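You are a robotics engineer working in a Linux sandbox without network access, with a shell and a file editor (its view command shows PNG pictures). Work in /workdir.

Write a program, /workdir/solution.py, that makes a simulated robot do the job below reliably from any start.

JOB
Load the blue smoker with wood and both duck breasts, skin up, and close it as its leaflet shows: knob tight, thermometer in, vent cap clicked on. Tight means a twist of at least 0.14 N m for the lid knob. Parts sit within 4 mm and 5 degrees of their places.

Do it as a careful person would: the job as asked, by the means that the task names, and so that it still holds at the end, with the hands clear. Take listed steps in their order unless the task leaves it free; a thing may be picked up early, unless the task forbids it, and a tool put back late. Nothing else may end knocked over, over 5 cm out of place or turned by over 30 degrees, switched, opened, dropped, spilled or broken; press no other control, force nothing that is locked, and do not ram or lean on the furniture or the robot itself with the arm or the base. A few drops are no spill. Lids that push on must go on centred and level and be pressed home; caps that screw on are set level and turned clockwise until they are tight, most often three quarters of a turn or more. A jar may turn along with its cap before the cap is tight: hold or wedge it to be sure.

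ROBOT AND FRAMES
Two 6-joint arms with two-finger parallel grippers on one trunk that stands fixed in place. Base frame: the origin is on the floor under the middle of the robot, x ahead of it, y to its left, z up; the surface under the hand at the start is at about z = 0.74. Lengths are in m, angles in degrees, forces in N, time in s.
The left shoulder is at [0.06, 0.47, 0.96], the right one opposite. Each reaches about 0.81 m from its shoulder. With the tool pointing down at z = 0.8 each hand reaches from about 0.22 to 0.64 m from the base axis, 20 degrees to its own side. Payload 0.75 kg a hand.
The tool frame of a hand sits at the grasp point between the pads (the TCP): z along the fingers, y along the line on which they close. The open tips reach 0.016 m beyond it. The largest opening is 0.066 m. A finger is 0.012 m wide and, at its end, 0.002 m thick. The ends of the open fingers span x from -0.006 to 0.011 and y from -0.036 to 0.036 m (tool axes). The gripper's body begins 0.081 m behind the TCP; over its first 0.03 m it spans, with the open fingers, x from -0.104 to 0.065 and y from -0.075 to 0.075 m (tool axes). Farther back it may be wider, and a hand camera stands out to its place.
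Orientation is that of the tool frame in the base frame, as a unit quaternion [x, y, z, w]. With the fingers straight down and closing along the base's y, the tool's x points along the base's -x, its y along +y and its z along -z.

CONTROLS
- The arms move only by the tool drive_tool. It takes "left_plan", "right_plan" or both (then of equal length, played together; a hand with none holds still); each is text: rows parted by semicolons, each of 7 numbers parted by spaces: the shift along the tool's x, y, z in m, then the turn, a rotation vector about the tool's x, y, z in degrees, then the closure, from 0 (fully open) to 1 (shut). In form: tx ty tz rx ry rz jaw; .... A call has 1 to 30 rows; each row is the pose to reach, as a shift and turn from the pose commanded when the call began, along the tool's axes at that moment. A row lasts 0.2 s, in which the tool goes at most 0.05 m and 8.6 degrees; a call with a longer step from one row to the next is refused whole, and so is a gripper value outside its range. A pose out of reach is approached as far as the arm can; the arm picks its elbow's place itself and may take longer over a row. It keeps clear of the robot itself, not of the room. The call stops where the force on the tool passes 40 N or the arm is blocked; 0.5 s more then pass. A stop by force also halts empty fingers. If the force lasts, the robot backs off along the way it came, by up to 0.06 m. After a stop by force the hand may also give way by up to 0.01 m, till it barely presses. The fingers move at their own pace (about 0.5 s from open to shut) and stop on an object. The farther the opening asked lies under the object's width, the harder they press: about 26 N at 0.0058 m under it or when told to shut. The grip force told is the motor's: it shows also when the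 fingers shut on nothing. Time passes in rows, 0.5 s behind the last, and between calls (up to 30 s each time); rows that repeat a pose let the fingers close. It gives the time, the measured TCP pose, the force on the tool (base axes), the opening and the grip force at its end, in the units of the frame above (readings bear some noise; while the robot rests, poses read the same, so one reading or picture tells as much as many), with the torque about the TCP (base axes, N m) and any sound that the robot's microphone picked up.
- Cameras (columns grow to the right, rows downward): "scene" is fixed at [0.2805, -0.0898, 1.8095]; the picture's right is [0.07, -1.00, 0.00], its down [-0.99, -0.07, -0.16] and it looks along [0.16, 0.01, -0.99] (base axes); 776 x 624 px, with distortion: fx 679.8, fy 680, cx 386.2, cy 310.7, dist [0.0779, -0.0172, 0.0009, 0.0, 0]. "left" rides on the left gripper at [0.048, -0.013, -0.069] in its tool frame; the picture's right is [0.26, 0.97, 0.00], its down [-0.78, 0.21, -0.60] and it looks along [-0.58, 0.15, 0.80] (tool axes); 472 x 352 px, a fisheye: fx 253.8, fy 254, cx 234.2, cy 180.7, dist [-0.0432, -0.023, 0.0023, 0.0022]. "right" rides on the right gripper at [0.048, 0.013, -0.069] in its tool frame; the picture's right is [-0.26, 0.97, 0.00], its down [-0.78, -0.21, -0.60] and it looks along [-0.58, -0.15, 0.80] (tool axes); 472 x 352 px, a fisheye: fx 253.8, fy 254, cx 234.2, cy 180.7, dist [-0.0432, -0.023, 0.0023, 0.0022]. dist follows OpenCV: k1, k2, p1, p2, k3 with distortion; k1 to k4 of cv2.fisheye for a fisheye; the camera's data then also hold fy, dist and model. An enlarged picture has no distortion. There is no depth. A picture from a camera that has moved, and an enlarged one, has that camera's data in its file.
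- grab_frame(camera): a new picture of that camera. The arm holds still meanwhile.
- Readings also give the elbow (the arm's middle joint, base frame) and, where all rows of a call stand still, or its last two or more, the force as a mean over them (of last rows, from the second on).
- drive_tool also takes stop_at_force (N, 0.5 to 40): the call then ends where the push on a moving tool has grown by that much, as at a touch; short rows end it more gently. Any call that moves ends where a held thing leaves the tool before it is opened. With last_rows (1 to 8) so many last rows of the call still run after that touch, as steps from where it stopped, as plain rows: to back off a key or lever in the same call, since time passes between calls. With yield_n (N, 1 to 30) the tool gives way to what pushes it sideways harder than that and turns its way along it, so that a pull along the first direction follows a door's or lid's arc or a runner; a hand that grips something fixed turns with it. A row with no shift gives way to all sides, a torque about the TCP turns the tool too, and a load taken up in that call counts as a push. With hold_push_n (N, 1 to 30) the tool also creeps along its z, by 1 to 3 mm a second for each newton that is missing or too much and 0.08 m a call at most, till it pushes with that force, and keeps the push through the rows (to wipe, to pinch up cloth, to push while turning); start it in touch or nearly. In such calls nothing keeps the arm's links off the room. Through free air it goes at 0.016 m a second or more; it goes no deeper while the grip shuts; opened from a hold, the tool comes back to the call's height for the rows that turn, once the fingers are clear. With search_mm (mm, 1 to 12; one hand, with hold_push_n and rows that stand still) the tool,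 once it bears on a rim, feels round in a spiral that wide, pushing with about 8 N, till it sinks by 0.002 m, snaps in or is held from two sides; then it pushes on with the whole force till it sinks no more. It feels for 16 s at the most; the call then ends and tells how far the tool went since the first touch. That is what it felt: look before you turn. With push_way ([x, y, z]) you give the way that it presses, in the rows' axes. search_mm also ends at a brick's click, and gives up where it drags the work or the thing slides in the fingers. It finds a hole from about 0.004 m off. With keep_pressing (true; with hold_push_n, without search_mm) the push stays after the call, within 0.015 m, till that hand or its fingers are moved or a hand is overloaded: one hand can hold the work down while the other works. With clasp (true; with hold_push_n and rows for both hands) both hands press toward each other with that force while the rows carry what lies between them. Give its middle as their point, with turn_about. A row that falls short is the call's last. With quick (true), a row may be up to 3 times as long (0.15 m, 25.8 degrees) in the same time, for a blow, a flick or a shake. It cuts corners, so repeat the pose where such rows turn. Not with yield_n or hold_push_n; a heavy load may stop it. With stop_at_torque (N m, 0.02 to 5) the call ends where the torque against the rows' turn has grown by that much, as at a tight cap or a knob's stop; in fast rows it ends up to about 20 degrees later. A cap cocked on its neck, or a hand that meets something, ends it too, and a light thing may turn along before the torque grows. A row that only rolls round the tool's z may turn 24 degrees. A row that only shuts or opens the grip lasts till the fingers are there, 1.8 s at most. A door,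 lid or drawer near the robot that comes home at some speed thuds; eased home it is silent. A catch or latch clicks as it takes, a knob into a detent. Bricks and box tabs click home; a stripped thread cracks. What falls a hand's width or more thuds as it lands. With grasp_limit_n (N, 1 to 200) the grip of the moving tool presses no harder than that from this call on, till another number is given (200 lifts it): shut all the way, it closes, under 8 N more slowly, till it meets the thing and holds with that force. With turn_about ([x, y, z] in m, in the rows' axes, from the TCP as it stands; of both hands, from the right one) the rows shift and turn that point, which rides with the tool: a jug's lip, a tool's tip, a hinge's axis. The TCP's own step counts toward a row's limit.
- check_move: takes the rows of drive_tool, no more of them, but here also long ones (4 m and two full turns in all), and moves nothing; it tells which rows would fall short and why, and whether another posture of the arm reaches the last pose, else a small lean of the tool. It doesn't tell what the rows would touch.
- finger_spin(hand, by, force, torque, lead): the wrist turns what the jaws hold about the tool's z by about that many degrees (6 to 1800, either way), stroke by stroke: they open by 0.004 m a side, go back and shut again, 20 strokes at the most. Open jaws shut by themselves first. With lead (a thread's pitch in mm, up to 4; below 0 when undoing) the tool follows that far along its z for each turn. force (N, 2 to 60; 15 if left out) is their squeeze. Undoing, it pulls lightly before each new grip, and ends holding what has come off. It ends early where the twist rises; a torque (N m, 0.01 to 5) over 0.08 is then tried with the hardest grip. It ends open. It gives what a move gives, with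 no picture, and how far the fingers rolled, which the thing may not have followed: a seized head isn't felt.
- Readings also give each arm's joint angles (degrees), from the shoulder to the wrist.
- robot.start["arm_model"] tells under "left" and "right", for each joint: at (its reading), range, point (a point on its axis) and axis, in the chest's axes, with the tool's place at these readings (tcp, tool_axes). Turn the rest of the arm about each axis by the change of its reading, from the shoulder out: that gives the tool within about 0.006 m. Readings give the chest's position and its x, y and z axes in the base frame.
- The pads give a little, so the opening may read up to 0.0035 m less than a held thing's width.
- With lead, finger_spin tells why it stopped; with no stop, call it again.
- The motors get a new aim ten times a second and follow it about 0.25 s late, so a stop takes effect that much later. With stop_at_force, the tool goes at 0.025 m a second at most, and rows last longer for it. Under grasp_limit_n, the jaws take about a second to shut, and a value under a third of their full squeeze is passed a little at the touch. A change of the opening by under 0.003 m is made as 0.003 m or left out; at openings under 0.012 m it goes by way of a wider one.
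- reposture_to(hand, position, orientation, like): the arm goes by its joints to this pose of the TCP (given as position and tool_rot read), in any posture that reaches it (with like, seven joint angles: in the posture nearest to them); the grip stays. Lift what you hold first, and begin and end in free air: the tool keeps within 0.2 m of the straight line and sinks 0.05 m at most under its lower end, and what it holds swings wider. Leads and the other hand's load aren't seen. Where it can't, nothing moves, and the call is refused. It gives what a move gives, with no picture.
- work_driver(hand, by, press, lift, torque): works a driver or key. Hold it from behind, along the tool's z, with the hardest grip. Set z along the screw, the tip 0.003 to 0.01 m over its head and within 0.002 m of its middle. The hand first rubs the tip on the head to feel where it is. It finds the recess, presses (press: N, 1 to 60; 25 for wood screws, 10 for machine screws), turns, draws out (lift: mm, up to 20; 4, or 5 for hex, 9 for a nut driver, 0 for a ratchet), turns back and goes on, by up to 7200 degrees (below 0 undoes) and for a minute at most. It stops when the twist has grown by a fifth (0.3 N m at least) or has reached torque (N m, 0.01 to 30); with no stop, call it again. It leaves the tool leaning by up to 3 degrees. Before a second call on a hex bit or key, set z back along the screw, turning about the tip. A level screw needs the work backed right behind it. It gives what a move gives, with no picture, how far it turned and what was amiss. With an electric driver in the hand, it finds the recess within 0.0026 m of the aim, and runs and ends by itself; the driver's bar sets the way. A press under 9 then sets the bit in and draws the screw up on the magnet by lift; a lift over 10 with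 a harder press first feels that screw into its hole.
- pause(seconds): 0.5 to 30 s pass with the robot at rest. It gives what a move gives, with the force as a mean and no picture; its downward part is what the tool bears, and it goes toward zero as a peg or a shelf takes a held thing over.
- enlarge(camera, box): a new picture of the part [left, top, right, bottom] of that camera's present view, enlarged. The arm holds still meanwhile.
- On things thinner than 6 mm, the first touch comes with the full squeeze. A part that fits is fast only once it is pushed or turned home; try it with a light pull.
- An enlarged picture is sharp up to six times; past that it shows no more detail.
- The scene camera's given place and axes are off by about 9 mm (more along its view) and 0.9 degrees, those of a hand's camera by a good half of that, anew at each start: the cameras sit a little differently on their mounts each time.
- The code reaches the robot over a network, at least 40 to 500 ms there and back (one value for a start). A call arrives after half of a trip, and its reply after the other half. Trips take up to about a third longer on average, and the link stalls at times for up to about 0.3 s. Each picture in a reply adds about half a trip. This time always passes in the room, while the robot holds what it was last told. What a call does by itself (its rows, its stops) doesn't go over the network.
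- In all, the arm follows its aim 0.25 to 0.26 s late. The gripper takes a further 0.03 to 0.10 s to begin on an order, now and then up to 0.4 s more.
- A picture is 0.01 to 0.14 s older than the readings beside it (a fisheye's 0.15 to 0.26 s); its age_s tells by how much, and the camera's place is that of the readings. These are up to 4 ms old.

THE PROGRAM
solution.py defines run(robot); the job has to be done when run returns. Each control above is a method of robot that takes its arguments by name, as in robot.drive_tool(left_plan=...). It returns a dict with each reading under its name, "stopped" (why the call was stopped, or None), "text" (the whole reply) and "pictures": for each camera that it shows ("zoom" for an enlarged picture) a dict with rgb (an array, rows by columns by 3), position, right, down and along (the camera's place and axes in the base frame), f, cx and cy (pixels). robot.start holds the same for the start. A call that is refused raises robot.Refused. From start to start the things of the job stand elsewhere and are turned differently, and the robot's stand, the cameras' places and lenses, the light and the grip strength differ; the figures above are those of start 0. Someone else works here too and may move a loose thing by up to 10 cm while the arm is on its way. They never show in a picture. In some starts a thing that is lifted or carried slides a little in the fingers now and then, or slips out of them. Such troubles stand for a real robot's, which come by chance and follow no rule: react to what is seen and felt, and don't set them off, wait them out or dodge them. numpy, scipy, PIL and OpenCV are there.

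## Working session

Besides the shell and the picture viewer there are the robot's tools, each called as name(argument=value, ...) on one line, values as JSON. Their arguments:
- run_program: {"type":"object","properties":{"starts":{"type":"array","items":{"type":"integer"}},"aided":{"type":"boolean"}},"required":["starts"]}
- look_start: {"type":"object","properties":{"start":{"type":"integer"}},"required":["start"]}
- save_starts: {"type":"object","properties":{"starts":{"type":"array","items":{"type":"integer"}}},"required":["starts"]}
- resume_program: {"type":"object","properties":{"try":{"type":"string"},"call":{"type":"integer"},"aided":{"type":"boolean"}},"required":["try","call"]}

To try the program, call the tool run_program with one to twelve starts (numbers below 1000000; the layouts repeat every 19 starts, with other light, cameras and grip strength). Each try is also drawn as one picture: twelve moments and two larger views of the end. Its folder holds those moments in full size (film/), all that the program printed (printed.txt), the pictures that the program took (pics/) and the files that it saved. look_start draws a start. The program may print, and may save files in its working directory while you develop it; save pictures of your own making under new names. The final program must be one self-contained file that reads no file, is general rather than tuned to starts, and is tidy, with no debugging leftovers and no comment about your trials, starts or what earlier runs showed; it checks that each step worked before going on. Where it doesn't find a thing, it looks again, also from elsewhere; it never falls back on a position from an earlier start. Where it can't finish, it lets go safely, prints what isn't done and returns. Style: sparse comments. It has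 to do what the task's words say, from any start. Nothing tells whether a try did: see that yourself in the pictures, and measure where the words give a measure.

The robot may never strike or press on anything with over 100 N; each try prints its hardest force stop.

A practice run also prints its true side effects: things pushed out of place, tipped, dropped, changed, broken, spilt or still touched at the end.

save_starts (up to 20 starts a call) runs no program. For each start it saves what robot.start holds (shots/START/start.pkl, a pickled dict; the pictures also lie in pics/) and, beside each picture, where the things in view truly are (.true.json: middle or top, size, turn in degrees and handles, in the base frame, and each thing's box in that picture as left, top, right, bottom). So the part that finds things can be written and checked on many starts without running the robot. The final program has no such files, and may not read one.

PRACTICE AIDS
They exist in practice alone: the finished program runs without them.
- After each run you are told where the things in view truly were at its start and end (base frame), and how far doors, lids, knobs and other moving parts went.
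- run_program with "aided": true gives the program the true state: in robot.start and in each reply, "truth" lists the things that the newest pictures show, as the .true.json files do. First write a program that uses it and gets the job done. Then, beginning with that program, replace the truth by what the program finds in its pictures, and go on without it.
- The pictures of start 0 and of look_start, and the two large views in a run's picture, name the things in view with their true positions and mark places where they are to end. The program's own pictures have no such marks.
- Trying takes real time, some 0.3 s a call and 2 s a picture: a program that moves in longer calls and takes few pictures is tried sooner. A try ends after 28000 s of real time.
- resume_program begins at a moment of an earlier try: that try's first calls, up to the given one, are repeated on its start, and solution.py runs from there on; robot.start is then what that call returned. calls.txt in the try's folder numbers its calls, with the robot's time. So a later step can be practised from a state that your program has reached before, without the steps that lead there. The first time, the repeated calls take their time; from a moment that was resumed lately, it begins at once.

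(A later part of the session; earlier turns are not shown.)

resume_program(try="037_start110", call=887, aided=true)

```text
start 110: the program ran to its end; ended at 1564 s after 193 calls; force stops 0; side effects: none; picture: runs/039_start110/film.png
truly, at the start (base frame, m): smoker pan middle [0.599, 0.066, 0.771], turned -82.0 degrees; cherry wood block middle [0.313, -0.303, 0.748], turned 30.0 degrees; cherry wood block middle [0.396, -0.091, 0.748], turned -89.0 degrees; cherry wood block middle [0.353, -0.224, 0.748], turned 93.0 degrees; drip guard middle [0.615, -0.093, 0.758], turned -89.0 degrees; wire smoker grid middle [0.607, -0.252, 0.755], turned -90.0 degrees; cured duck breast middle [0.376, 0.236, 0.761], turned -83.0 degrees; cured duck breast middle [0.398, 0.094, 0.761], turned -79.0 degrees; smoker lid middle [0.596, 0.255, 0.766], turned -89.0 degrees; lid thermometer middle [0.466, -0.065, 0.772], turned -106.0 degrees; lid knob middle [0.368, -0.162, 0.754], turned -32.0 degrees; vent cap middle [0.455, -0.103, 0.788], turned 74.0 degrees; narrow meat board middle [0.387, 0.165, 0.744], turned -81.0 degrees; thermometer stand middle [0.461, -0.082, 0.76], turned -106.0 degrees
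truly, at the end (base frame, m): smoker pan middle [0.302, -0.064, 0.771], turned -90.0 degrees; smoker lid middle [0.301, -0.063, 0.821], turned -90.0 degrees; lid thermometer middle [0.384, -0.063, 0.835], turned -90.0 degrees; lid knob middle [0.301, -0.063, 0.849], turned -124.0 degrees; vent cap middle [0.231, -0.063, 0.844], turned 38.0 degrees
Setback: the thermometer is not where it was.
The smoker is loaded and closed.
```

```bash
cd /workdir/dev && grep -E "GRASP|MERIT|!!!|REST|INSPECT|dial|AUDIT thermometer|   as .* (0\.[3-9])" ../runs/039_start110/trace.txt | sed -E 's/ +/ /g' | cut -c1-150 | head -70; cat mc1.txt mc2.txt | grep -v " ok " | cut -c1-600; cat mc1.txt mc2.txt | wc -l
```

```text
890 as 180 [ 342. -244. 792.4] None True 0.67 -> [ 341.9 -245. 792.4] 179
895 as 68 [410. -14.3 741.9] None False 0.58 -> [410.3 -23.1 740.5] 80
902 as 180 [ 342. -244. 792.4] None True 0.64 -> [ 341.6 -244.7 792.4] 178
903 as 90 [419. 52.8 766.5] None True 0.41 -> [419.2 52.3 766.5] 94
906 as 90 [381.3 281.2 765.8] None True 0.43 -> [382.3 281.4 765.8] 93
907 as 68 [379.6 250.8 749.7] None True 0.47 -> [380.8 249. 749.7] 67
908 as 68 [357.8 246.8 749.7] None True 0.53 -> [354.5 244.7 749.7] 67
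910 AUDIT thermometer vs world err [-1.9 2.3 -1.1] yaw -28.3 tilt est 178.6 true 180 
910 MERIT thermometer 0.45 0.33
912 INSPECT cap 1.0 [ -0.1 -69.6 40. ] 0.5 0.0
912 GRASP thermometer right (-90, 145, 7) [ 341.9 -245. 792.4]
919 !!! the thermometer is not where it was 
926 as 180 [ 342. -244. 792.4] None True 0.68 -> [ 341.8 -245.1 792.4] 179
932 AUDIT thermometer vs world err [-2. 2.3 -1.1] yaw -25.8 tilt est 178.6 true 180 
932 MERIT thermometer 0.47 0.33
933 INSPECT cap 1.0 [ -0.1 -69.7 40. ] 0.4 0.0
933 GRASP thermometer right (90, 135, 7) [ 341.8 -245.1 792.4]
943 AUDIT thermometer vs world err [-1.4 3.3 -0.8] yaw -35.3 tilt est 178.6 true 180 
949 AUDIT thermometer vs world err [-0.9 1.6 0.1] yaw -25.8 tilt est 104.4 true 106 
963 as 68 [ 289.4 -236.4 741.9] None True 0.58 -> [ 289.3 -239. 741.8] 68
964 as 90 [ 285.9 -233.2 758. ] None True 0.41 -> [ 289.3 -238. 758. ] 90
975 as 68 [ 289.4 -236.4 741.9] None True 0.58 -> [ 289. -239.4 741.8] 69
981 MERIT thermometer 0.31 0.33
985 as 68 [ 289.4 -236.4 741.9] None True 0.57 -> [ 289.2 -239.2 741.8] 69
986 as 90 [ 285.9 -233.2 758. ] None True 0.41 -> [ 289.3 -238.1 758. ] 90
997 as 68 [ 289.4 -236.4 741.9] None True 0.58 -> [ 289. -239.4 741.8] 69
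1003 MERIT thermometer 0.31 0.33
1006 as 90 [ 285.9 -235.2 758. ] None True 0.42 -> [ 282.9 -234.9 757.9] 90
1006 as 68 [ 291.4 -238.4 741.9] None True 0.48 -> [ 290.3 -239.6 741.8] 68
1006 as 90 [ 285.9 -235.2 758. ] None True 0.42 -> [ 282.9 -234.9 757.9] 90
1006 as 68 [ 291.4 -238.4 741.9] None True 0.48 -> [ 290.3 -239.6 741.8] 68
1006 MERIT thermometer 0.21 0.33
1010 as 68 [ 291.4 -240.4 741.9] None True 0.5 -> [ 290.3 -239.7 741.8] 68
1010 as 90 [ 285.9 -235.2 758. ] None True 0.49 -> [ 286.1 -235.3 758. ] 90
1010 as 68 [ 291.4 -240.4 741.9] None True 0.5 -> [ 290.3 -239.7 741.8] 68
1010 as 90 [ 285.9 -235.2 758. ] None True 0.49 -> [ 286.1 -235.3 758. ] 90
1010 MERIT thermometer 0.25 0.33
1014 MERIT thermometer 0 0.33
1018 as 68 [ 291.4 -238.4 741.9] None True 0.66 -> [ 290. -238.7 741.8] 69
1018 as 68 [ 364.8 -251.7 741.9] None True 0.41 -> [ 366.3 -251.7 741.8] 68
1018 as 68 [ 291.4 -238.4 741.9] None True 0.66 -> [ 290. -238.7 741.8] 69
1018 as 68 [ 364.8 -251.7 741.9] None True 0.41 -> [ 366.3 -251.7 741.8] 68
1018 AUDIT thermometer vs world err [-0.8 1.8 -0.5] yaw -68.9 tilt est 68.6 true 68 
1018 MERIT thermometer 0.4 0.33
1020 INSPECT cap 1.0 [ -0.1 -69.7 40. ] 0.4 0.0
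1020 GRASP thermometer right (0, 35, 7) [ 290. -238.7 741.8]
1032 AUDIT thermometer vs world err [-1.7 0.7 -1.3] yaw -69.7 tilt est 69.6 true 68 
1038 dial 45.8
1038 AUDIT thermometer vs lid err [ 3.6 -0.7 -1.3] yaw -44.8 tilt est 0.3 true 0 true rel [-2.3 77. 64.5] yaw 105.0
1040 dial 46.2
1040 AUDIT thermometer vs lid err [ 3.3 -1.1 -1.5] yaw -45.0 tilt est 0.3 true 0 true rel [-2.4 79. 70.5] yaw 105.0
1045 dial 47.0
1045 AUDIT thermometer vs lid err [ 3.1 -0.4 -0.9] yaw -45.1 tilt est 0.3 true 1 true rel [-1.4 79. 54.5] yaw 105.0
1049 dial 47.3
1049 AUDIT thermometer vs lid err [ 2.7 -0.5 -1.3] yaw -44.8 tilt est 0.4 true 1 true rel [-1.4 81. 54.5] yaw 105.0
1052 REST thermometer 30.117702157364988
1053 REST after search -0.7400068616037743
1057 dial 46.4
1057 AUDIT thermometer vs lid err [-0.3 0.2 0.3] yaw -43.7 tilt est 0.1 true 0 true rel [ 0. 83. 13.5] yaw 103.0
1060 dial 44.7
1060 INSPECT thermometer 0.93 [ 0.3 82.6 13.9] 0.8 0.0
1060 AUDIT thermometer vs lid err [-0.4 -0.3 0.3] yaw 1.0 tilt est 0.1 true 0 true rel [ 0. 83. 13.5] yaw 103.0
1060 GRASP thermometer right (0, 0, 8) [380.4 -61.8 809.2]
1065 dial -0.1
1067 dial -0.1
1072 dial 0.0
1072 AUDIT thermometer vs world err [-3.1 1.5 0.7] yaw 0.9 tilt est 0.1 true 0 
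1080 dial 0.2
1080 INSPECT thermometer 0.89 [-0.4 83. 13.9] 0.5 0.0
1080 AUDIT thermometer vs lid err [-0. 0.3 0.3] yaw 0.2 tilt est 0.1 true 0 true rel [ 0. 83. 13.5] yaw 0.0
49 11 31s !!! no hand can bring the stand back 21 **stand>(369,-70)** stand>r(180,0,8)(260,-215,-90)c0 block 2>r(-3,0,8)(395,-185,-4)c0 guard>r(90,30,10)(335,-500,180)c3 drag pan l(92,45,8)(582,-33) drag pan r(90,35,8)(579,-52) drag pan r(180,20,7)(345,-52) drag pan r(0,10,7)(298,-52) bl:r(0,8)98/76 bl:r(0,8)117/85 bl:l(5,8)89/63 gu:r(0,10)137/85 gr:r(0,10)69/84 du:l(15,8)109/63 du:l(5,8)81/64 li:l(10,10)62/62 kn:r(0,8)137/82 ca:r(0,8)129/92 th:r(0,8)123/67 stand>r(180,15,8)(473,-70,-90)c2 drag stand r(-89,18,0)(425,-70)
82 6 12s !!! no hand can bring the grid 13 stand>l(180,5,8)(275,175,-90)c1 block 1>r(-3,0,8)(425,-125,80)c0 block 2>l(-93,0,8)(290,280,125)c0 drag guard l(91,45,10)(478,16) guard>l(91,35,10)(260,-185,180)c6 drag pan l(91,30,8)(568,11) drag pan l(0,25,7)(343,11) drag pan l(0,20,7)(298,11) bl:l(0,8)132/64 bl:r(0,8)78/66 bl:r(0,8)94/75 gu:r(0,10)120/67 **grid>(612,-84)**
94 18 10s left ['put the stand back'] 22 **stand>(362,-107)** stand>r(180,0,8)(260,-5,-90)c0 guard>r(-90,20,10)(305,-410,0)c1 drag pan r(90,35,8)(582,-144) drag pan r(0,6,7)(322,-144) drag pan r(0,0,7)(298,-144) bl:r(0,8)114/98 bl:r(0,8)102/107 bl:r(5,8)60/117 gu:r(0,10)142/107 gr:r(0,10)65/106 du:r(20,8)61/113 du:l(25,8)98/56 li:l(30,10)67/57 kn:r(0,8)127/104 ca:r(0,8)83/114 th:r(0,8)72/90 stand>r(180,0,8)(478,-227,-102)c0 drag stand r(90,0,0)(426,-227) stand>r(180,25,8)(478,-227,-102)c4 drag stand r(90,0,0)(426,-227) stand>r(180,25,8)(478,-227,-102)c4
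108 13 22s !!! no hand can bring the stand back 22 **stand>(377,17)** stand>l(0,5,8)(275,160,-90)c0 knob>r(45,0,8)(260,-140,-124)c0 drag guard l(91,45,10)(459,12) guard>r(-91,20,10)(335,-395,180)c3 drag pan l(90,40,8)(580,0) drag pan r(-179,25,7)(345,0) drag pan l(0,25,7)(298,0) bl:r(5,8)78/63 bl:r(0,8)98/70 bl:r(0,8)123/79 gu:r(0,10)135/70 gr:r(26,10)42/98 du:l(5,8)106/66 du:l(0,8)121/76 li:l(5,10)66/72 kn:r(0,8)112/66 ca:l(0,8)109/78 th:l(0,8)118/47 stand>l(180,20,8)(477,17,-86)c3 drag stand l(87,25,0)(453,17) drag stand l(-91,21,0)(429,17)
158 6 14s !!! no hand can bring the stand back 21 **stand>(359,16)** stand>l(180,0,8)(305,175,-90)c0 block 1>r(-3,0,8)(425,-125,80)c0 block 2>l(87,0,8)(320,280,125)c0 drag guard l(91,45,10)(478,16) guard>l(91,35,10)(260,-185,180)c6 drag pan l(91,30,8)(568,11) drag pan l(0,25,7)(343,11) drag pan l(0,20,7)(298,11) bl:l(0,8)127/64 bl:r(0,8)78/66 bl:r(0,8)94/75 gu:r(0,10)120/67 gr:r(26,10)44/95 du:l(0,8)116/63 du:l(0,8)101/79 li:l(0,10)64/71 kn:r(0,8)115/62 ca:l(0,8)108/81 th:l(0,8)116/52 stand>l(0,0,8)(475,156,-107)c0
200 10 22s !!! no hand can bring the stand back 22 **stand>(357,5)** stand>l(0,5,8)(260,160,-90)c0 block 1>r(-3,20,8)(410,-125,74)c2 drag guard l(91,45,10)(469,24) guard>r(90,30,10)(305,-335,-90)c7 drag pan l(89,40,8)(589,17) drag pan l(1,30,7)(347,17) drag pan l(0,20,7)(298,17) bl:r(10,8)88/60 bl:l(0,8)115/75 bl:r(0,8)87/73 gu:r(0,10)136/64 gr:r(35,10)44/100 du:l(0,8)108/65 du:l(0,8)91/81 li:l(5,10)65/78 kn:r(0,8)110/60 ca:l(0,8)111/83 th:l(0,8)119/55 stand>l(0,20,8)(473,25,-90)c5 drag stand l(88,22,0)(445,25) drag stand l(-91,21,0)(425,25)
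214 5 22s !!! no hand can bring the stand back 21 **stand>(379,32)** stand>r(0,15,8)(395,-155,-90)c1 block 3>l(-3,0,8)(260,130,-24)c0 drag guard r(89,45,10)(482,-48) guard>r(-90,15,10)(305,-365,180)c1 drag pan l(91,40,8)(582,0) drag pan l(-1,25,7)(345,0) drag pan l(0,25,7)(298,0) bl:l(5,8)113/64 bl:r(0,8)100/69 bl:l(20,4.5)86/66 gu:r(0,10)139/70 gr:r(20,10)58/93 du:l(5,8)88/66 du:l(0,8)106/76 li:l(5,10)65/72 kn:r(0,8)112/66 ca:r(0,8)96/77 th:r(0,8)89/47 stand>r(180,35,8)(479,32,-90)c6 drag stand l(-92,22,0)(427,32)
215 6 28s !!! no hand can bring the duck 15 stand>l(180,5,8)(275,175,-90)c1 block 1>r(-3,0,8)(425,-125,80)c0 block 2>l(-93,0,8)(290,280,125)c0 drag guard l(91,45,10)(478,16) guard>l(91,35,10)(260,-185,180)c6 drag pan l(91,30,8)(568,11) drag pan l(0,25,7)(343,11) drag pan l(0,20,7)(298,11) bl:l(0,8)132/64 bl:r(0,8)78/66 bl:r(0,8)94/75 gu:r(0,10)120/67 gr:r(26,10)44/95 du:l(0,8)116/63 **duck 2>(332,185)**
220 11 32s !!! no hand can bring the duck 14 stand>r(0,5,8)(260,-215,-90)c0 block 2>r(-3,0,8)(395,-185,-4)c0 guard>r(90,30,10)(335,-500,180)c3 drag pan l(92,45,8)(582,-33) drag pan r(90,35,8)(579,-52) drag pan r(180,20,7)(345,-52) drag pan r(0,10,7)(298,-52) bl:r(0,8)98/76 bl:r(0,8)117/85 bl:l(5,8)89/63 gu:r(0,10)137/85 gr:r(0,10)69/84 **duck 1>(350,214)** du:l(15,8)90/63
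222 13 21s left ['put the stand back'] 24 **stand>(339,42)** stand>l(0,0,8)(290,160,-90)c0 knob>r(45,0,8)(260,-140,-124)c0 drag guard l(91,45,10)(459,12) guard>r(-91,20,10)(335,-395,180)c3 drag pan l(90,40,8)(580,0) drag pan r(-179,25,7)(345,0) drag pan l(0,25,7)(298,0) bl:r(5,8)78/63 bl:r(0,8)98/70 bl:r(0,8)123/79 gu:r(0,10)135/70 gr:r(26,10)42/98 du:l(5,8)106/66 du:l(0,8)121/76 li:l(5,10)66/72 kn:r(0,8)112/66 ca:l(0,8)107/78 th:l(0,8)116/47 stand>l(0,0,8)(319,162,-85)c0 drag stand l(90,0,0)(307,162) stand>l(0,0,8)(319,162,-85)c0 drag stand l(90,0,0)(307,162) stand>l(0,0,8)(319,162,-85)c0
226 17 33s !!! no hand can bring the duck 15 stand>r(180,5,8)(260,-245,-90)c0 block 1>r(-3,0,8)(335,-215,10)c0 block 3>r(-3,0,8)(425,-215,41)c0 guard>r(90,35,10)(335,-485,180)c4 drag pan l(92,45,8)(595,-12) drag pan r(89,40,8)(581,-101) drag pan r(0,6,7)(322,-101) drag pan r(0,0,7)(298,-101) bl:r(0,8)114/88 bl:r(0,8)132/98 bl:r(0,8)97/106 gu:r(0,10)137/98 gr:r(15,10)51/81 du:r(15,8)61/102 **duck 1>(444,223)**
227 18 12s left ['put the stand back'] 22 **stand>(333,-158)** stand>r(180,0,8)(260,10,-90)c0 guard>r(-90,20,10)(305,-410,0)c1 drag pan r(90,35,8)(582,-144) drag pan r(0,6,7)(322,-144) drag pan r(0,0,7)(298,-144) bl:r(0,8)114/98 bl:r(0,8)102/107 bl:r(5,8)60/117 gu:r(0,10)142/107 gr:r(0,10)65/106 du:r(20,8)61/113 du:l(25,8)98/56 li:l(30,10)67/57 kn:r(0,8)127/104 ca:r(0,8)79/114 th:r(0,8)66/90 stand>r(180,0,8)(333,-318,-99)c0 drag stand r(90,0,0)(321,-318) stand>r(0,0,8)(333,-318,-99)c0 drag stand r(90,0,0)(321,-318) stand>r(0,0,8)(333,-318,-99)c0
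216
```

View /workdir/runs/039_start110/film.png

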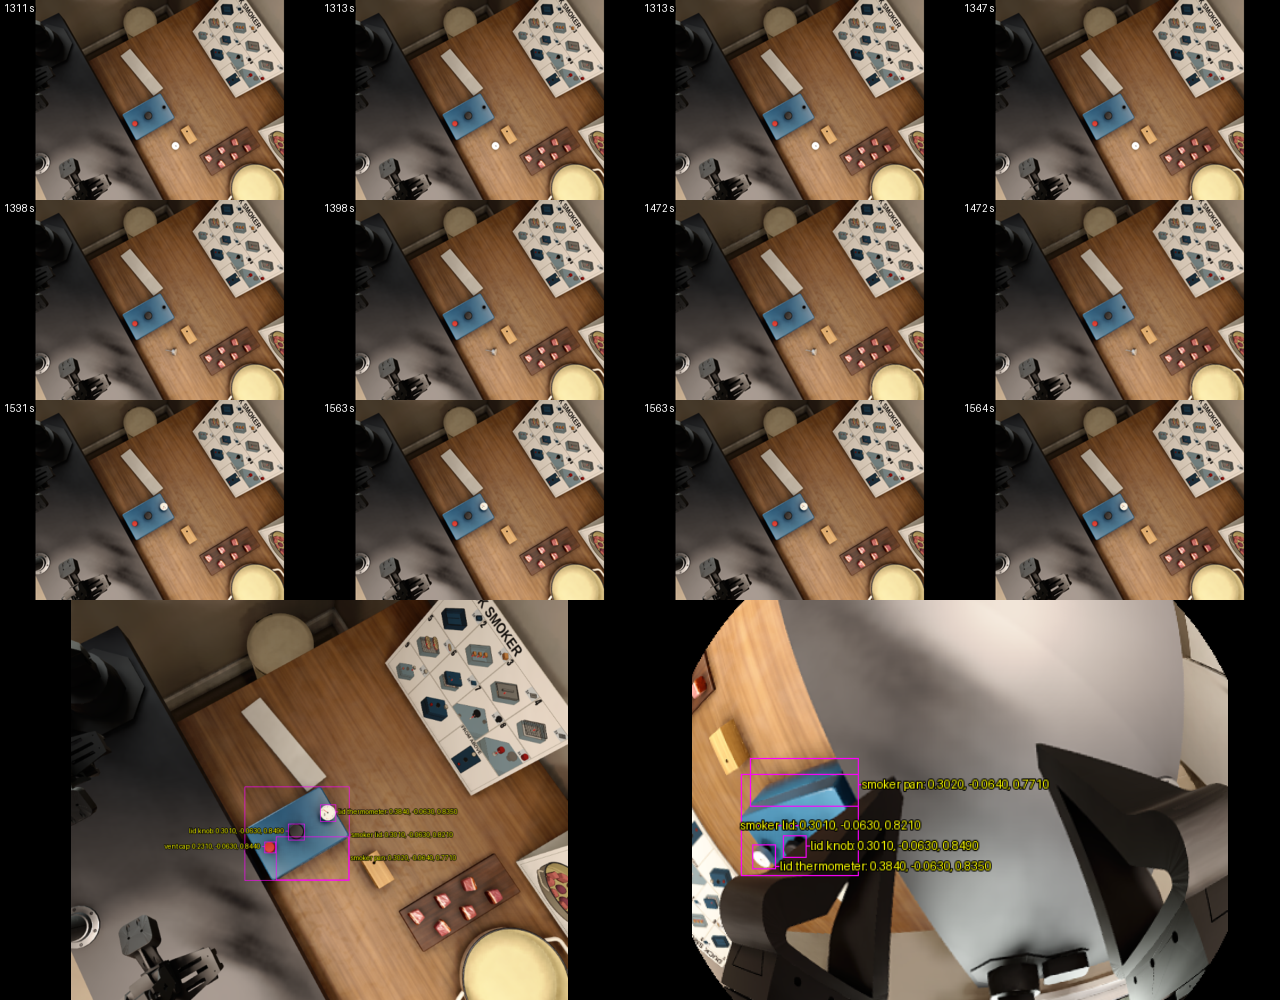

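```bash
cd /workdir; ls; ls src dev; wc -l src/*.py; ps aux | grep python | head; tail -3 dev/mc1.txt dev/mc2.txt
```

```text
dev
pics
runs
shots
solution.py
src
start0
dev:
a1.py
a2.py
a3.py
a4.py
arm0.py
arm1.py
b1.py
b2.py
b3.py
b4.py
b5.py
b6.py
b7.py
b8.py
b9.py
ba.py
base.py
bench.py
bf.py
bt.py
build.sh
c1.py
c2.py
c3.py
cal.py
cal0.pkl
cal_3.pkl
cal_8.pkl
cams.pkl
crops.py
cw.py
devpre.py
dial.py
dial2.py
dims.py
dry.py
dry_0.txt
dry_10.txt
dry_15.txt
dry_5.txt
e1.py
e2.py
e3.py
e4.py
e5.py
e6.py
e7.py
ed.py
f1.py
f2.py
f3.py
fin.py
fing.py
fs.py
g1.py
g2.py
g3.py
g4.py
geo.py
kin0.py
lay.py
leaf.py
lib.py
ls.py
m0.png
m1.png
m2.png
m3.png
m3.py
m4.py
main_a.py
main_b.py
main_d.py
main_k.py
main_r.py
mc.py
mc1.txt
mc2.txt
mk.sh
mont.py
mount.pkl
o1.txt
o2.txt
ov.py
panT.pkl
rep.sh
s1.py
sets.pkl
sheet.py
st.py
sv.py
t1.py
t10.py
t11.py
t12.py
t13.py
t14.py
t15.py
t2.py
t20.py
t21.py
t22.py
t23.py
t24.py
t25.py
t3.py
t4.py
t5.py
t6.py
t7.py
t8.py
t9.py
tr.sh
v.png
v1.png
vis0.py
x0.py
x1.py
x2.py
x3.py
x4.py
zs.py
zs2.py

src:
a_geometry.py
b_camera.py
c_models.py
d_belief.py
e_arm.py
f_world.py
g_survey.py
h_plan.py
i_hands.py
k_job.py
z_run.py
   175 src/a_geometry.py
   123 src/b_camera.py
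   202 src/c_models.py
   120 src/d_belief.py
   227 src/e_arm.py
   235 src/f_world.py
   362 src/g_survey.py
   150 src/h_plan.py
   258 src/i_hands.py
   405 src/k_job.py
     4 src/z_run.py
  2261 total
agent    13203  0.0  0.0   4320  2656 ?        S    09:50   0:00 grep pythontail: option used in invalid context -- 3
```

```bash
cd /workdir/src; cat a_geometry.py b_camera.py c_models.py
```

```text
"""Loads and closes the duck smoker. Lengths are in mm, angles in degrees."""
import itertools
import re
from contextlib import suppress
from functools import lru_cache

import cv2
import numpy as np
from numpy.linalg import inv, norm
from scipy.ndimage import gaussian_filter1d, median_filter
from scipy.spatial import ConvexHull
from scipy.spatial.transform import Rotation

EX, EY, EZ = np.eye(3)
TABLE = 740.0
DOWN = np.diag([-1.0, 1.0, -1.0])


class Trouble(Exception):
    """A step did not work out."""


# ---------------------------------------------------------------- geometry

def turn(vector):
    return cv2.Rodrigues(np.radians(np.asarray(vector, float)))[0]


def turn_of(R):
    return np.degrees(Rotation.from_matrix(R[:3, :3]).as_rotvec())


def rx(angle):
    c, s = np.cos(np.radians(angle)), np.sin(np.radians(angle))
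    return np.array([[1, 0, 0], [0, c, -s], [0, s, c]])


def ry(angle):
    c, s = np.cos(np.radians(angle)), np.sin(np.radians(angle))
    return np.array([[c, 0, s], [0, 1, 0], [-s, 0, c]])


def rz(angle):
    c, s = np.cos(np.radians(angle)), np.sin(np.radians(angle))
    return np.array([[c, -s, 0], [s, c, 0], [0, 0, 1]])


def wrap(angle, period=360):
    return (angle + period / 2) % period - period / 2


def unit(v):
    return v / (norm(v, axis=-1, keepdims=True) + 1e-12)


def pose(position=(0, 0, 0), R=np.eye(3)):
    T = np.eye(4)
    T[:3, :3], T[:3, 3] = R, position
    return T


def flat(x, y, yaw, z=TABLE):
    return pose([x, y, z], rz(yaw))


def yaw_of(T):
    return np.degrees(np.arctan2(T[1, 0] - T[0, 1], T[0, 0] + T[1, 1]))


def tilt_of(T):
    return np.degrees(np.arccos(np.clip(T[2, 2], -1, 1)))


def is_tipped(T):
    return bool(tilt_of(T) > 45)


def apply(T, points):
    return np.asarray(points, float) @ T[:3, :3].T + T[:3, 3]


def nudge(T, step):
    return pose(T[:3, 3] + step[:3], turn(step[3:]) @ T[:3, :3])


def between(A, B):
    return np.r_[B[:3, 3] - A[:3, 3], turn_of(B[:3, :3] @ A[:3, :3].T)]


def raised(T, height):
    return pose(T[:3, 3] + height * EZ, T[:3, :3])


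def at_height(T, z):
    return raised(T, z - T[2, 3])


def creases_of(hull):
    """The ends of a hull's edges, the faces on their two sides and the cosine between these."""
    face, slot = np.nonzero(hull.neighbors > np.arange(len(hull.neighbors))[:, None])
    faces = face, hull.neighbors[face, slot]
    ends = [hull.points[hull.simplices[face, (slot + k) % 3]] for k in (1, 2)]
    return ends, faces, (hull.equations[faces[0], :3] * hull.equations[faces[1], :3]).sum(1)


class Solid:
    """The convex hull of some corners."""

    def __init__(self, corners):
        self.corners = np.array(corners, float)
        self.hull = ConvexHull(self.corners)
        self.planes = np.unique(self.hull.equations.round(4), axis=0)

    def wire(self):
        ends, _, cosine = creases_of(self.hull)
        return np.vstack([np.linspace(a, b, int(norm(b - a) / 6) + 2) for a, b, c in zip(*ends, cosine) if c < 0.999])

    def gap(self, points):
        return (points @ self.planes[:, :3].T + self.planes[:, 3]).max(-1)

    def crossing(self, eye, points, grow):
        """Where the rays to the points enter (1 is the point itself); inf if they miss."""
        height = self.planes[:, :3] @ eye + self.planes[:, 3] - grow
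        rate = (points - eye) @ self.planes[:, :3].T + 1e-9
        t = -height / rate
        enter, leave = np.where(rate < 0, t, 0).max(1), np.where(rate > 0, t, np.inf).min(1)
        return np.where(enter < leave, enter, np.inf)


class Body:
    """A rigid shape made of solids."""

    def __init__(self, solids):
        self.solids = solids
        self.wire = np.unique(np.vstack([solid.wire() for solid in solids]).round(1), axis=0)
        self.low, self.high = self.wire.min(0), self.wire.max(0)
        self.middle, self.radius = (self.low + self.high) / 2, norm(self.high - self.low) / 2

    def lowest(self, T):
        return (self.wire @ T[2, :3]).min() + T[2, 3]

    def lying(self, R, x, y, z):
        """The pose turned by R with the middle over a point and the lowest corner at height z."""
        return pose(np.r_[[x, y] - (R @ self.middle)[:2], z - self.lowest(pose(R=R))], R)

    def gap_to(self, points, far):
        points = points[((points > self.low - far) & (points < self.high + far)).all(1)]
        return min([far] + [solid.gap(points).min() for solid in self.solids if len(points)])

    def gap(self, T, other, U, far=30):
        """About the distance between this body at T and another at U, up to far."""
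        into = inv(U) @ T
        if norm(apply(into, self.middle) - other.middle) > self.radius + other.radius + far:
            return far
        return min(other.gap_to(apply(into, self.wire), far), self.gap_to(apply(inv(into), other.wire), far))


def heights(points, layout):
    """The height of the topmost surface over some points of the table; layout lists (body, pose)."""
    eye, points = np.r_[points[0, :2], 1e5], np.c_[points[:, :2], np.full(len(points), TABLE)]
    hits = [solid.crossing(apply(inv(T), eye), apply(inv(T), points), 0) for body, T in layout for solid in body.solids]
    return eye[2] + np.minimum(1, np.min(hits, 0)) * (TABLE - eye[2])


def box(xs, ys, zs):
    return Solid(list(itertools.product(xs, ys, zs)))


def slab(a, b, z0, z1):
    return box((-a, a), (-b, b), (z0, z1))


def drum(r, z0, z1, y=0):
    return Solid([rz(a) @ [r, 0, z] + y * EY for a in range(0, 360, 30) for z in (z0, z1)])


# ---------------------------------------------------------------- pictures

def sample(image, pixels, mode=cv2.INTER_LINEAR):
    pixels = pixels.astype("f4")
    return cv2.remap(image, pixels[..., 0], pixels[..., 1], mode, borderMode=cv2.BORDER_CONSTANT)


class Shot:
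    """A picture as brightness, blueness and greenness, with its lens and place."""

    def __init__(self, data):
        self.lens = data
        u, _, v = np.linalg.svd(np.c_[data["right"], data["down"], data["along"]])
        self.T = pose(np.array(data["position"]) * 1000, u @ v)
        self.size = np.array(data["rgb"].shape[1::-1])
        r, g, b = np.moveaxis(cv2.GaussianBlur(data["rgb"].astype("f4"), (0, 0), 0.7), 2, 0)
        total = r + g + b + 30
        self.tones = np.dstack([np.log(total) / 2, 1.5 * (b - r) / total, (2 * g - r - b) / total])
        self.free = np.pad(np.ones(self.size[::-1] - 6, "u1"), 3)
        self.fisheye = data.get("model") == "fisheye"
        if self.fisheye:
            y, x = np.mgrid[:self.size[1], :self.size[0]]
            radius = np.hypot(x - data["cx"], y - data["cy"]).astype(int)
            lit = np.bincount(radius.ravel(), total.ravel() > 100) / np.maximum(1, np.bincount(radius.ravel()))
            self.free[radius > np.nonzero(lit > 0.15)[0].max(initial=200) - 8] = 0

    def project(self, points):
        lens = self.lens
        x, y, z = np.moveaxis((np.asarray(points, float) - self.T[:3, 3]) @ self.T[:3, :3], -1, 0)
        if self.fisheye:
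            r = np.hypot(x, y) + 1e-9
            t, k = np.arctan2(r, z), lens["dist"]
            q = np.minimum(t * t, 2)
            gain = t * (1 + q * (k[0] + q * (k[1] + q * (k[2] + q * k[3])))) / r
            a, b = x * gain, y * gain
        else:
            a, b = x / np.maximum(z, 1), y / np.maximum(z, 1)
            if "dist" in lens:
                q, k = np.minimum(a * a + b * b, 2), lens["dist"]
                gain = 1 + q * (k[0] + q * (k[1] + q * k[4]))
                a, b = (a * gain + 2 * k[2] * a * b + k[3] * (q + 2 * a * a),
                        b * gain + k[2] * (q + 2 * b * b) + 2 * k[3] * a * b)
        return np.stack([lens["f"] * a + lens["cx"], lens.get("fy", lens["f"]) * b + lens["cy"]], -1)

    def hide(self, T, solid, margin):
        """Masks the pixels that a solid covers, with a margin in mm."""
        corners = apply(T, solid.corners)
        cloud = (corners[:, None] + corners[None]).reshape(-1, 3) / 2
        depth = (cloud - self.T[:3, 3]) @ self.T[:3, 2]
        if (depth > 5).sum() < 3:
            return
        hull = cv2.convexHull(np.clip(self.project(cloud[depth > 5]), -5000, 5000).astype("i4"))
        reach = margin * self.lens["f"] / max(60, norm(corners.mean(0) - self.T[:3, 3]))
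        cv2.fillConvexPoly(self.free, hull, 0)
        cv2.polylines(self.free, [hull], True, 0, int(2 * reach) + 1)


def fit_edges(shot, edges_at, T0, spread, rounds=3):
    """Fits a model's edges to a picture, starting from T0 with the covariance spread.

    Returns the step from T0, its information matrix, and the share and number of edge points matched.
    """
    rng = np.random.default_rng(0)
    root = np.linalg.cholesky(spread + 1e-8 * np.eye(6))
    z, doubt = np.zeros(6), np.eye(6) * 1.5
    for stage in range(rounds + 2):
        T = nudge(T0, root @ z)
        edges = edges_at(T)
        points = apply(T, edges[:, :3])
        u = shot.project(points)
        seen = sample(shot.free, np.r_[u, [[0, 0]]][None], cv2.INTER_NEAREST)[0, :-1] > 0
        if seen.sum() < 8:
            return np.zeros(6), np.zeros((6, 6)), 0.0, 0
        edges, points, u = edges[seen], points[seen], u[seen]
        tangent = unit(shot.project(points + 0.1 * edges[:, 3:6] @ T[:3, :3].T) - u)
        normal = np.c_[-tangent[:, 1], tangent[:, 0]]
        normal *= np.sign(((shot.project(points + 0.1 * edges[:, 6:9] @ T[:3, :3].T) - u) * normal).sum(1))[:, None]
        J = np.stack([((shot.project(apply(nudge(T, d / 100), edges[:, :3])) - u) * normal).sum(1) * 100
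                      for d in np.eye(6)], 1)
        A, index = J @ root, np.arange(len(u))
        reach = np.clip(1.5 * np.sqrt(((A @ doubt) * A).sum(1)), 3, 10)[:, None, None] * np.linspace(-1, 1, 7)[:, None]
        weight = edges[:, 12] * sample(shot.free, u[:, None] + normal[:, None] * reach, cv2.INTER_NEAREST).all(1) + 1e-6
        searching = stage < rounds
        pitch = max(0.5, np.sqrt(np.mean(((A @ doubt) * A).sum(1))) / 8) if searching else 0.5
        half = 28 if searching else 10
        offsets = np.arange(-half - 2, half + 3) * pitch
        lines = u[:, None] + normal[:, None] * offsets[:, None]
        profile = sample(cv2.GaussianBlur(shot.tones, (0, 0), min(pitch, 12)) if pitch > 0.8 else shot.tones, lines)
        slope, cue = profile[:, 4:] - profile[:, :-4], edges[:, None, 9:12]
        free = sample(shot.free, lines, cv2.INTER_NEAREST)
        free, size = free[:, 4:] * free[:, :-4], norm(slope, axis=2)
        response = size * np.where(cue.any(2), 0.1 + np.maximum((unit(slope) * cue).sum(2), 0) ** 2, 1) * free
        if searching:
            score = np.where(free > 0, response / (response + 0.15), 0.15) * weight[:, None]
            score = cv2.GaussianBlur(score.astype("f4"), (7, 1), 1.2, sigmaY=0.01)
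            crowd = rng.standard_normal((3000, 6)) @ np.linalg.cholesky(doubt).T
            for _ in range(5):
                bins = np.clip(np.rint(crowd @ A.T / pitch).astype(int) + half, 0, 2 * half)
                merit = score[index, bins].sum(1) / weight.sum() - 0.004 * ((crowd + z) ** 2).sum(1)
                best = crowd[np.argsort(-merit)[:60]]
                scatter = np.linalg.cholesky(np.cov(best.T) * 0.3 + doubt * 1e-5)
                crowd = np.r_[best, best[rng.integers(0, 60, 900)] + rng.standard_normal((900, 6)) @ scatter.T]
            z = z + best[0]
            doubt = inv(inv(doubt) + A.T @ A / len(A) * 6 / max(2 * pitch, 1.2) ** 2)
            continue
        k = np.clip((response * np.exp(-0.08 * offsets[2:-2] ** 2)).argmax(1), 1, 2 * half - 1)
        for _ in range(2):
            rises = [response[index, k + s] > response[index, k] for s in (1, -1)]
            k = np.clip(k + rises[0] - rises[1], 1, 2 * half - 1)
        left, peak, right = (response[index, k + s] for s in (-1, 0, 1))
        shift = (k - half + np.clip((right - left) / (4 * peak - 2 * left - 2 * right + 1e-6), -1, 1)) * pitch
        trust, step = weight * peak ** 2 / (peak ** 2 + 0.04 ** 2), np.zeros(6)
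        slack = max(0.7, 0.25 * shot.lens["f"] / norm(T[:3, 3] - shot.T[:3, 3]))
        for _ in range(8):
            miss = (shift - A @ step) / slack
            w = trust / (1 + miss ** 2) ** 2 / (2 * slack) ** 2
            step = np.linalg.solve(A.T @ (A * w[:, None]) + np.eye(6), A.T @ (w * shift) - z)
        z = z + step
    matched = trust * (abs(miss) < 1.7)
    DBG.append((shot, u + normal * (A @ step)[:, None], matched / weight))  # DEV
    return root @ z, J.T @ (J * w[:, None]), matched.sum() / weight.sum(), int((matched > weight / 2).sum())


# ---------------------------------------------------------------- shapes of the things
# A thing's frame is at the middle of its foot. An edge row holds a point, its tangent, the way
# inward, the change of tone expected on going inward (or zeros) and a weight.

WOOD, BLUE, STEEL, BLACK = (0, -0.26, 0), (-0.15, 0.44, 0.06), (0, 0, 0), (-0.45, 0, 0)
WHITE, RED, SKIN, WIRE = (0.15, -0.03, 0), (-0.1, -0.74, -0.5), (0.05, -0.25, -0.05), (0.3, 0, 0)
ANY, DARKER, LIGHTER = (0, 0, 0), (-1, 0, 0), (1, 0, 0)


def edge_rows(points, tangents, inward, cue, weight):
    parts = (tangents, inward, cue)
    return np.c_[points, np.hstack([np.broadcast_to(p, points.shape) for p in parts]), np.full(len(points), weight)]


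def line(a, b, inward, cue=ANY, weight=1.0, count=20):
    return edge_rows(np.linspace(a, b, count), unit(np.subtract(b, a)), inward, cue, weight)


def ring(centre, radius, cue, weight=1.0, count=24):
    out = np.array([rz(a)[:, 0] for a in np.arange(count) * 360 / count])
    return edge_rows(centre + radius * out, np.cross(EZ, out), -out, cue, weight)


def frame(x, y, z, cue, weight):
    return [side for s in (-1, 1) for side in (line([s * x, 6 - y, z], [s * x, y - 6, z], -s * EX, cue, weight, 26),
                                               line([6 - x, s * y, z], [x - 6, s * y, z], -s * EY, cue, weight, 16))]


class Outline:
    """The rim, and the sharp edges inside it, of a convex shape as seen from a point."""

    def __init__(self, corners, tone, count, weight=1.0, creases=0.0):
        hull = ConvexHull(corners)
        self.corners, self.tone, self.count, self.weight, self.creases = corners, tone, count, weight, creases
        self.middle, self.planes = hull.points[hull.vertices].mean(0), hull.equations
        self.ends, self.faces, cosine = creases_of(hull)
        self.sharp = cosine < 0.5

    def edges(self, eye):
        front = self.planes[:, :3] @ eye + self.planes[:, 3] > 0
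        one, other = front[self.faces[0]], front[self.faces[1]]
        rim = one != other
        use = rim | (one & other & self.sharp & (self.creases > 0))
        a, b, rim = self.ends[0][use], self.ends[1][use], rim[use]
        if not len(a):
            return np.zeros((0, 13))
        length = norm(unit(a - eye) - unit(b - eye), axis=1)
        total = np.cumsum(length)
        at = (np.arange(self.count) + 0.5) / self.count * total[-1]
        k = np.searchsorted(total, at)
        points = b[k] + (a[k] - b[k]) * ((total[k] - at) / length[k])[:, None]
        rows = edge_rows(points, unit(b[k] - a[k]), unit(self.middle - points), ANY, self.weight)
        rows[rim[k], 9:12] = np.nan
        rows[~rim[k], 12] *= self.creases
        return rows


def lathe(profile, y=0):
    return np.array([rz(a) @ [r, 0, z] + y * EY for a in range(0, 360, 9) for r, z in profile])


def stack(levels, corner=0.0):
    """Corners of rounded rectangles given as half length, half width and height."""
    return np.array([np.r_[np.sign(rz(a)[:2, 0]) * [x - corner, y - corner], z] + corner * rz(a)[:, 0]
                     for a in np.add.outer([0, 90, 180, 270], [1, 45, 89]).ravel() for x, y, z in levels])


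def breast(profile, power=2.7):
    t = np.radians(np.arange(0, 360, 7.5))
    x, y = (np.sign(v) * abs(v) ** (2 / power) for v in (np.cos(t), np.sin(t)))
    return np.vstack([np.c_[x * a, y * b, np.full(len(t), z)] for a, b, z in profile])


class Kind(Body):
    def __init__(self, size, tone, solids, outlines, marks=(), least=0.55):
        super().__init__(solids)
        self.size, self.tone, self.outlines = np.array(size, float), tone, outlines
        self.marks = np.vstack([np.zeros((0, 13)), *marks])
        self.least = least  # the share of its edges that a true match shows


def grid_wires():
    thin, thick = (lathe([(r, -1), (r, 1)])[::3] for r in (0.8, 1.35))
    wires = [Outline((thin * [1, 1, 56])[:, [2, 0, 1]] + [0, 12.03 * k, 2.6], WIRE, 8, 0.3) for k in range(-7, 8) if k]
    for half, far, order in ((54, 96.7, [2, 0, 1]), (88, 61.7, [0, 2, 1])):
        wires += [Outline((thick * [1, 1, half])[:, order] + np.array([s * far, 1.6, 0])[order], WIRE, 36)
                  for s in (-1, 1)]
    return wires


PAN_WALLS = [part for s in (-1, 1) for part in (box((s * 65, s * 68), (-103, 103), (0, 62)),
                                                box((-68, 68), (s * 100, s * 103), (0, 62)),
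                                                box((s * 60, s * 65), (-81, 81), (42, 46.5)))]
RIBS = Body([box((s * 24.5, s * 26.5), (-80, 80), (3, 7)) for s in (-1, 1)])
COLLAR, GROMMET, NEEDLE = -70.1, 83.3, 206
BLOCK = np.array([[s * x * k, s * y * k, z] for x, y in ((15.95, 12.45), (-14.4, 14)) for s in (-1, 1)
                  for k, z in ((0.98, 0.1), (1, 16.8))])
LID_PARTS = [slab(63, 98, 0, 7), slab(67, 102, 7, 39.5), drum(3, 40, 52), drum(8, 40, 52, COLLAR),
             drum(8, 40, 48, GROMMET)]


def lid_kind(*foot):
    return Kind((136, 206, 52), BLUE, LID_PARTS,
                [Outline(stack([*foot, (68, 103, 37.5), (66, 101, 40)], 5.5), BLUE, 140),
                 Outline(lathe([(8, 40), (8, 47), (7, 48)], GROMMET), BLACK, 24),
                 Outline(lathe([(8, 40), (8, 52)], COLLAR), STEEL, 20, 0.6),
                 Outline(lathe([(3, 40), (3, 52)]), STEEL, 12, 0.6)],
                [ring([0, COLLAR, 52], 5.3, DARKER, 0.6, 16)])


CLOSED = lid_kind((66.9, 101.9, -52.4), (68, 103, -48.4))  # on the pan, the two have one outline
KINDS = {
    "pan": Kind((136, 206, 62), BLUE, PAN_WALLS + [slab(66, 101, 0, 3)],
                [Outline(stack([(66.9, 101.9, 2.6), (68, 103, 6.6), (68, 103, 61.2)], 5), BLUE, 160)],
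                frame(65.3, 100.3, 62, DARKER, 1) + frame(67.8, 102.8, 61.5, ANY, 0.6)),
    "lid": lid_kind((68, 103, 7.2)),
    "guard": Kind((112, 188, 37), STEEL,
                  [slab(55, 93, 0, 26.5), slab(6, 50, 26, 37), box((-56, 56), (91, 94), (26, 30.5)),
                   box((-56, 56), (-94, -91), (26, 30.5))],
                  [Outline(stack([(56, 94, 26.8), (56, 94, 30)]), STEEL, 120),
                   Outline(stack([(6, 50, 26.5), (6, 50, 35), (4, 48, 37)]), STEEL, 40, 0.7)]),
    "grid": Kind((127, 197, 30), STEEL, [slab(62, 97, 0, 1), slab(20, 1.5, 2, 30)],
                 grid_wires() + [Outline(stack([(19.8, 1.3, 3), (19.8, 1.3, 29.3)]), WOOD, 30, 0.7, 1)], least=0.45),
    "block": Kind((32, 28, 17), WOOD, [Solid(BLOCK)], [Outline(BLOCK, WOOD, 72, creases=1)], least=0.6),
    "duck": Kind((112, 50, 26), SKIN, [Solid(breast([(55, 24, 0), (55, 24, 14), (35, 13, 25)])[::3])],
                 [Outline(breast([(52.6, 22.2, 0), (55.6, 25.2, 6), (55.6, 25.2, 11), (53.2, 22.8, 18.6),
                                  (39.6, 16.2, 24.5)]), SKIN, 80)], least=0.45),
    "knob": Kind((36, 36, 28), BLACK, [drum(17.5, 14, 27.5), drum(10, 0, 14)],
                 [Outline(lathe([(15, 14.1), (16.9, 15.1), (17.7, 17), (17.7, 25), (16.8, 27), (15, 27.8)]), BLACK, 60),
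                  Outline(lathe([(10, 0), (10, 14)]), BLACK, 24, 0.7)]),
    "cap": Kind((24, 24, 17), RED, [drum(12, 0, 17)],
                [Outline(lathe([(11.9, 0), (11.9, 15.3), (11.4, 16.4), (10.3, 16.9)]), RED, 50)],
                [ring([0, 0, -0.2], 8.3, DARKER, count=24)]),
    "thermometer": Kind((36, 36, 53), STEEL, [drum(18, 40, 52.4), drum(2, 0, 40)],
                        [Outline(lathe([(18, 40), (18, 52.4)]), STEEL, 30, 0.4),
                         Outline(lathe([(2, 0), (2, 34)]), STEEL, 24, 0.6)],
                        [ring([0, 0, 52.4], 17.8, LIGHTER, count=48), ring([0, 0, 52.8], 1.7, DARKER, count=10)]),
    "stand": Kind((80, 44, 40), WOOD, [slab(40, 22, 0, 40)],
                  [Outline(stack([(40, 22, 0), (40, 22, 40)]), WOOD, 110, creases=1)]),
    "board": Kind((280, 66, 8), WHITE, [slab(140, 33, 0, 8)],
                  [Outline(stack([(140, 33, 0.5), (140, 33, 7.5)], 2), WHITE, 140)]),
}

# The leaflet's steps: the sort of part, what bears it, and its place along and above that.
SLOTS = [("block", "pan", 56, 3.3), ("block", "pan", 0, 3.3), ("block", "pan", -56, 3.3), ("guard", "pan", 0, 3.3),
         ("grid", "pan", 0, 46.5), ("duck", "pan", 46.6, 49.5), ("duck", "pan", -46.6, 49.5), ("lid", "pan", 0, 55),
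         ("knob", "lid", 0, 44), ("cap", "lid", COLLAR, 41.5), ("thermometer", "lid", GROMMET, 14)]

TIP = np.array([2.7, 0, 16])
HAND_BODY = [box((-25, 38), (-75, 75), (-108, -81)), box((-104, -30), (-23, 23), (-140, -92)),
             box((-30, 32), (-32, 32), (-215, -100)), box((38, 68), (-27, 27), (-92, -65))]
HOUSING = Body(HAND_BODY)
PLATFORM = Kind((82, 1120, 95), BLACK, [box((100, 182), (-560, 560), (TABLE, 835))], [])


def finger_solids(width):
    """The two fingers, each as a blade and a knuckle, in the tool frame."""
    blade = [(-2.1, 0, 16), (7.5, 0, 16), (-2.1, 2.2, 16), (7.5, 2.2, 16),
             (-26, 6, -50), (21, 6, -50), (-26, 30, -50), (21, 30, -50)]
    knuckle = [(x, y, z) for x, z in ((18, -35), (30, -47), (28, -60), (20, -81), (-22, -81), (-27, -50))
               for y in (6, 26 if z > -55 else 38)]
    return [Solid((np.array(part) + width / 2 * EY) * [1, s, 1]) for part in (blade, knuckle) for s in (-1, 1)]


@lru_cache(None)
def hand_body(width):
    return Body(finger_solids(width) + HAND_BODY)


def finger_edges(width):
    rows = []
    for s in (-1, 1):
        y, out = s * (width / 2 + 0.12), s * EY
        inner, outer = np.array([-0.36, s * 0.1, -1]), np.array([0.2, s * 0.43, -1])
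        rows += [line([-1, y, 16.1], [5, y, 16.1], out - EZ, DARKER, count=8),
                 line([-2.1, y, 16] + 3 * inner, [-2.1, y, 16] + 50 * inner, out, DARKER, count=24),
                 line([7.5, y + s * 2.15, 16] + 2 * outer, [7.5, y + s * 2.15, 16] + 30 * outer, -EX, DARKER)]
    return np.vstack(rows)


def visible_edges(kind, T, eye, others):
    """The edges of a thing at T that the eye can see; others lists (kind, pose) of the things around."""
    local = apply(inv(T), eye)
    parts = [outline.edges(local) for outline in kind.outlines]
    tones = np.vstack([np.tile(o.tone, (len(p), 1)) for o, p in zip(kind.outlines, parts)] + [kind.marks[:, :3]])
    rows = np.vstack(parts + [kind.marks])
    behind, nearest = np.tile(np.array(WOOD), (len(rows), 1)), np.full(len(rows), np.inf)
    clear = np.ones(len(rows), bool)
    for other, place in [(kind, T)] + others:
        into = inv(place) @ T
        start, points = apply(into, local), apply(into, rows[:, :3])
        slack = 3 / norm(points - start, axis=1)
        for solid in other.solids:
            t = solid.crossing(start, points, -0.8 if place is T else 0.3)
            clear &= t > 1 - slack
            behind[t < nearest], nearest = other.tone, np.minimum(t, nearest)
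    contrast = tones - behind
    rim = np.isnan(rows[:, 9])
    rows[rim, 9:12] = (unit(contrast) * (norm(contrast, axis=1, keepdims=True) > 0.2))[rim]
    return rows[clear]
```

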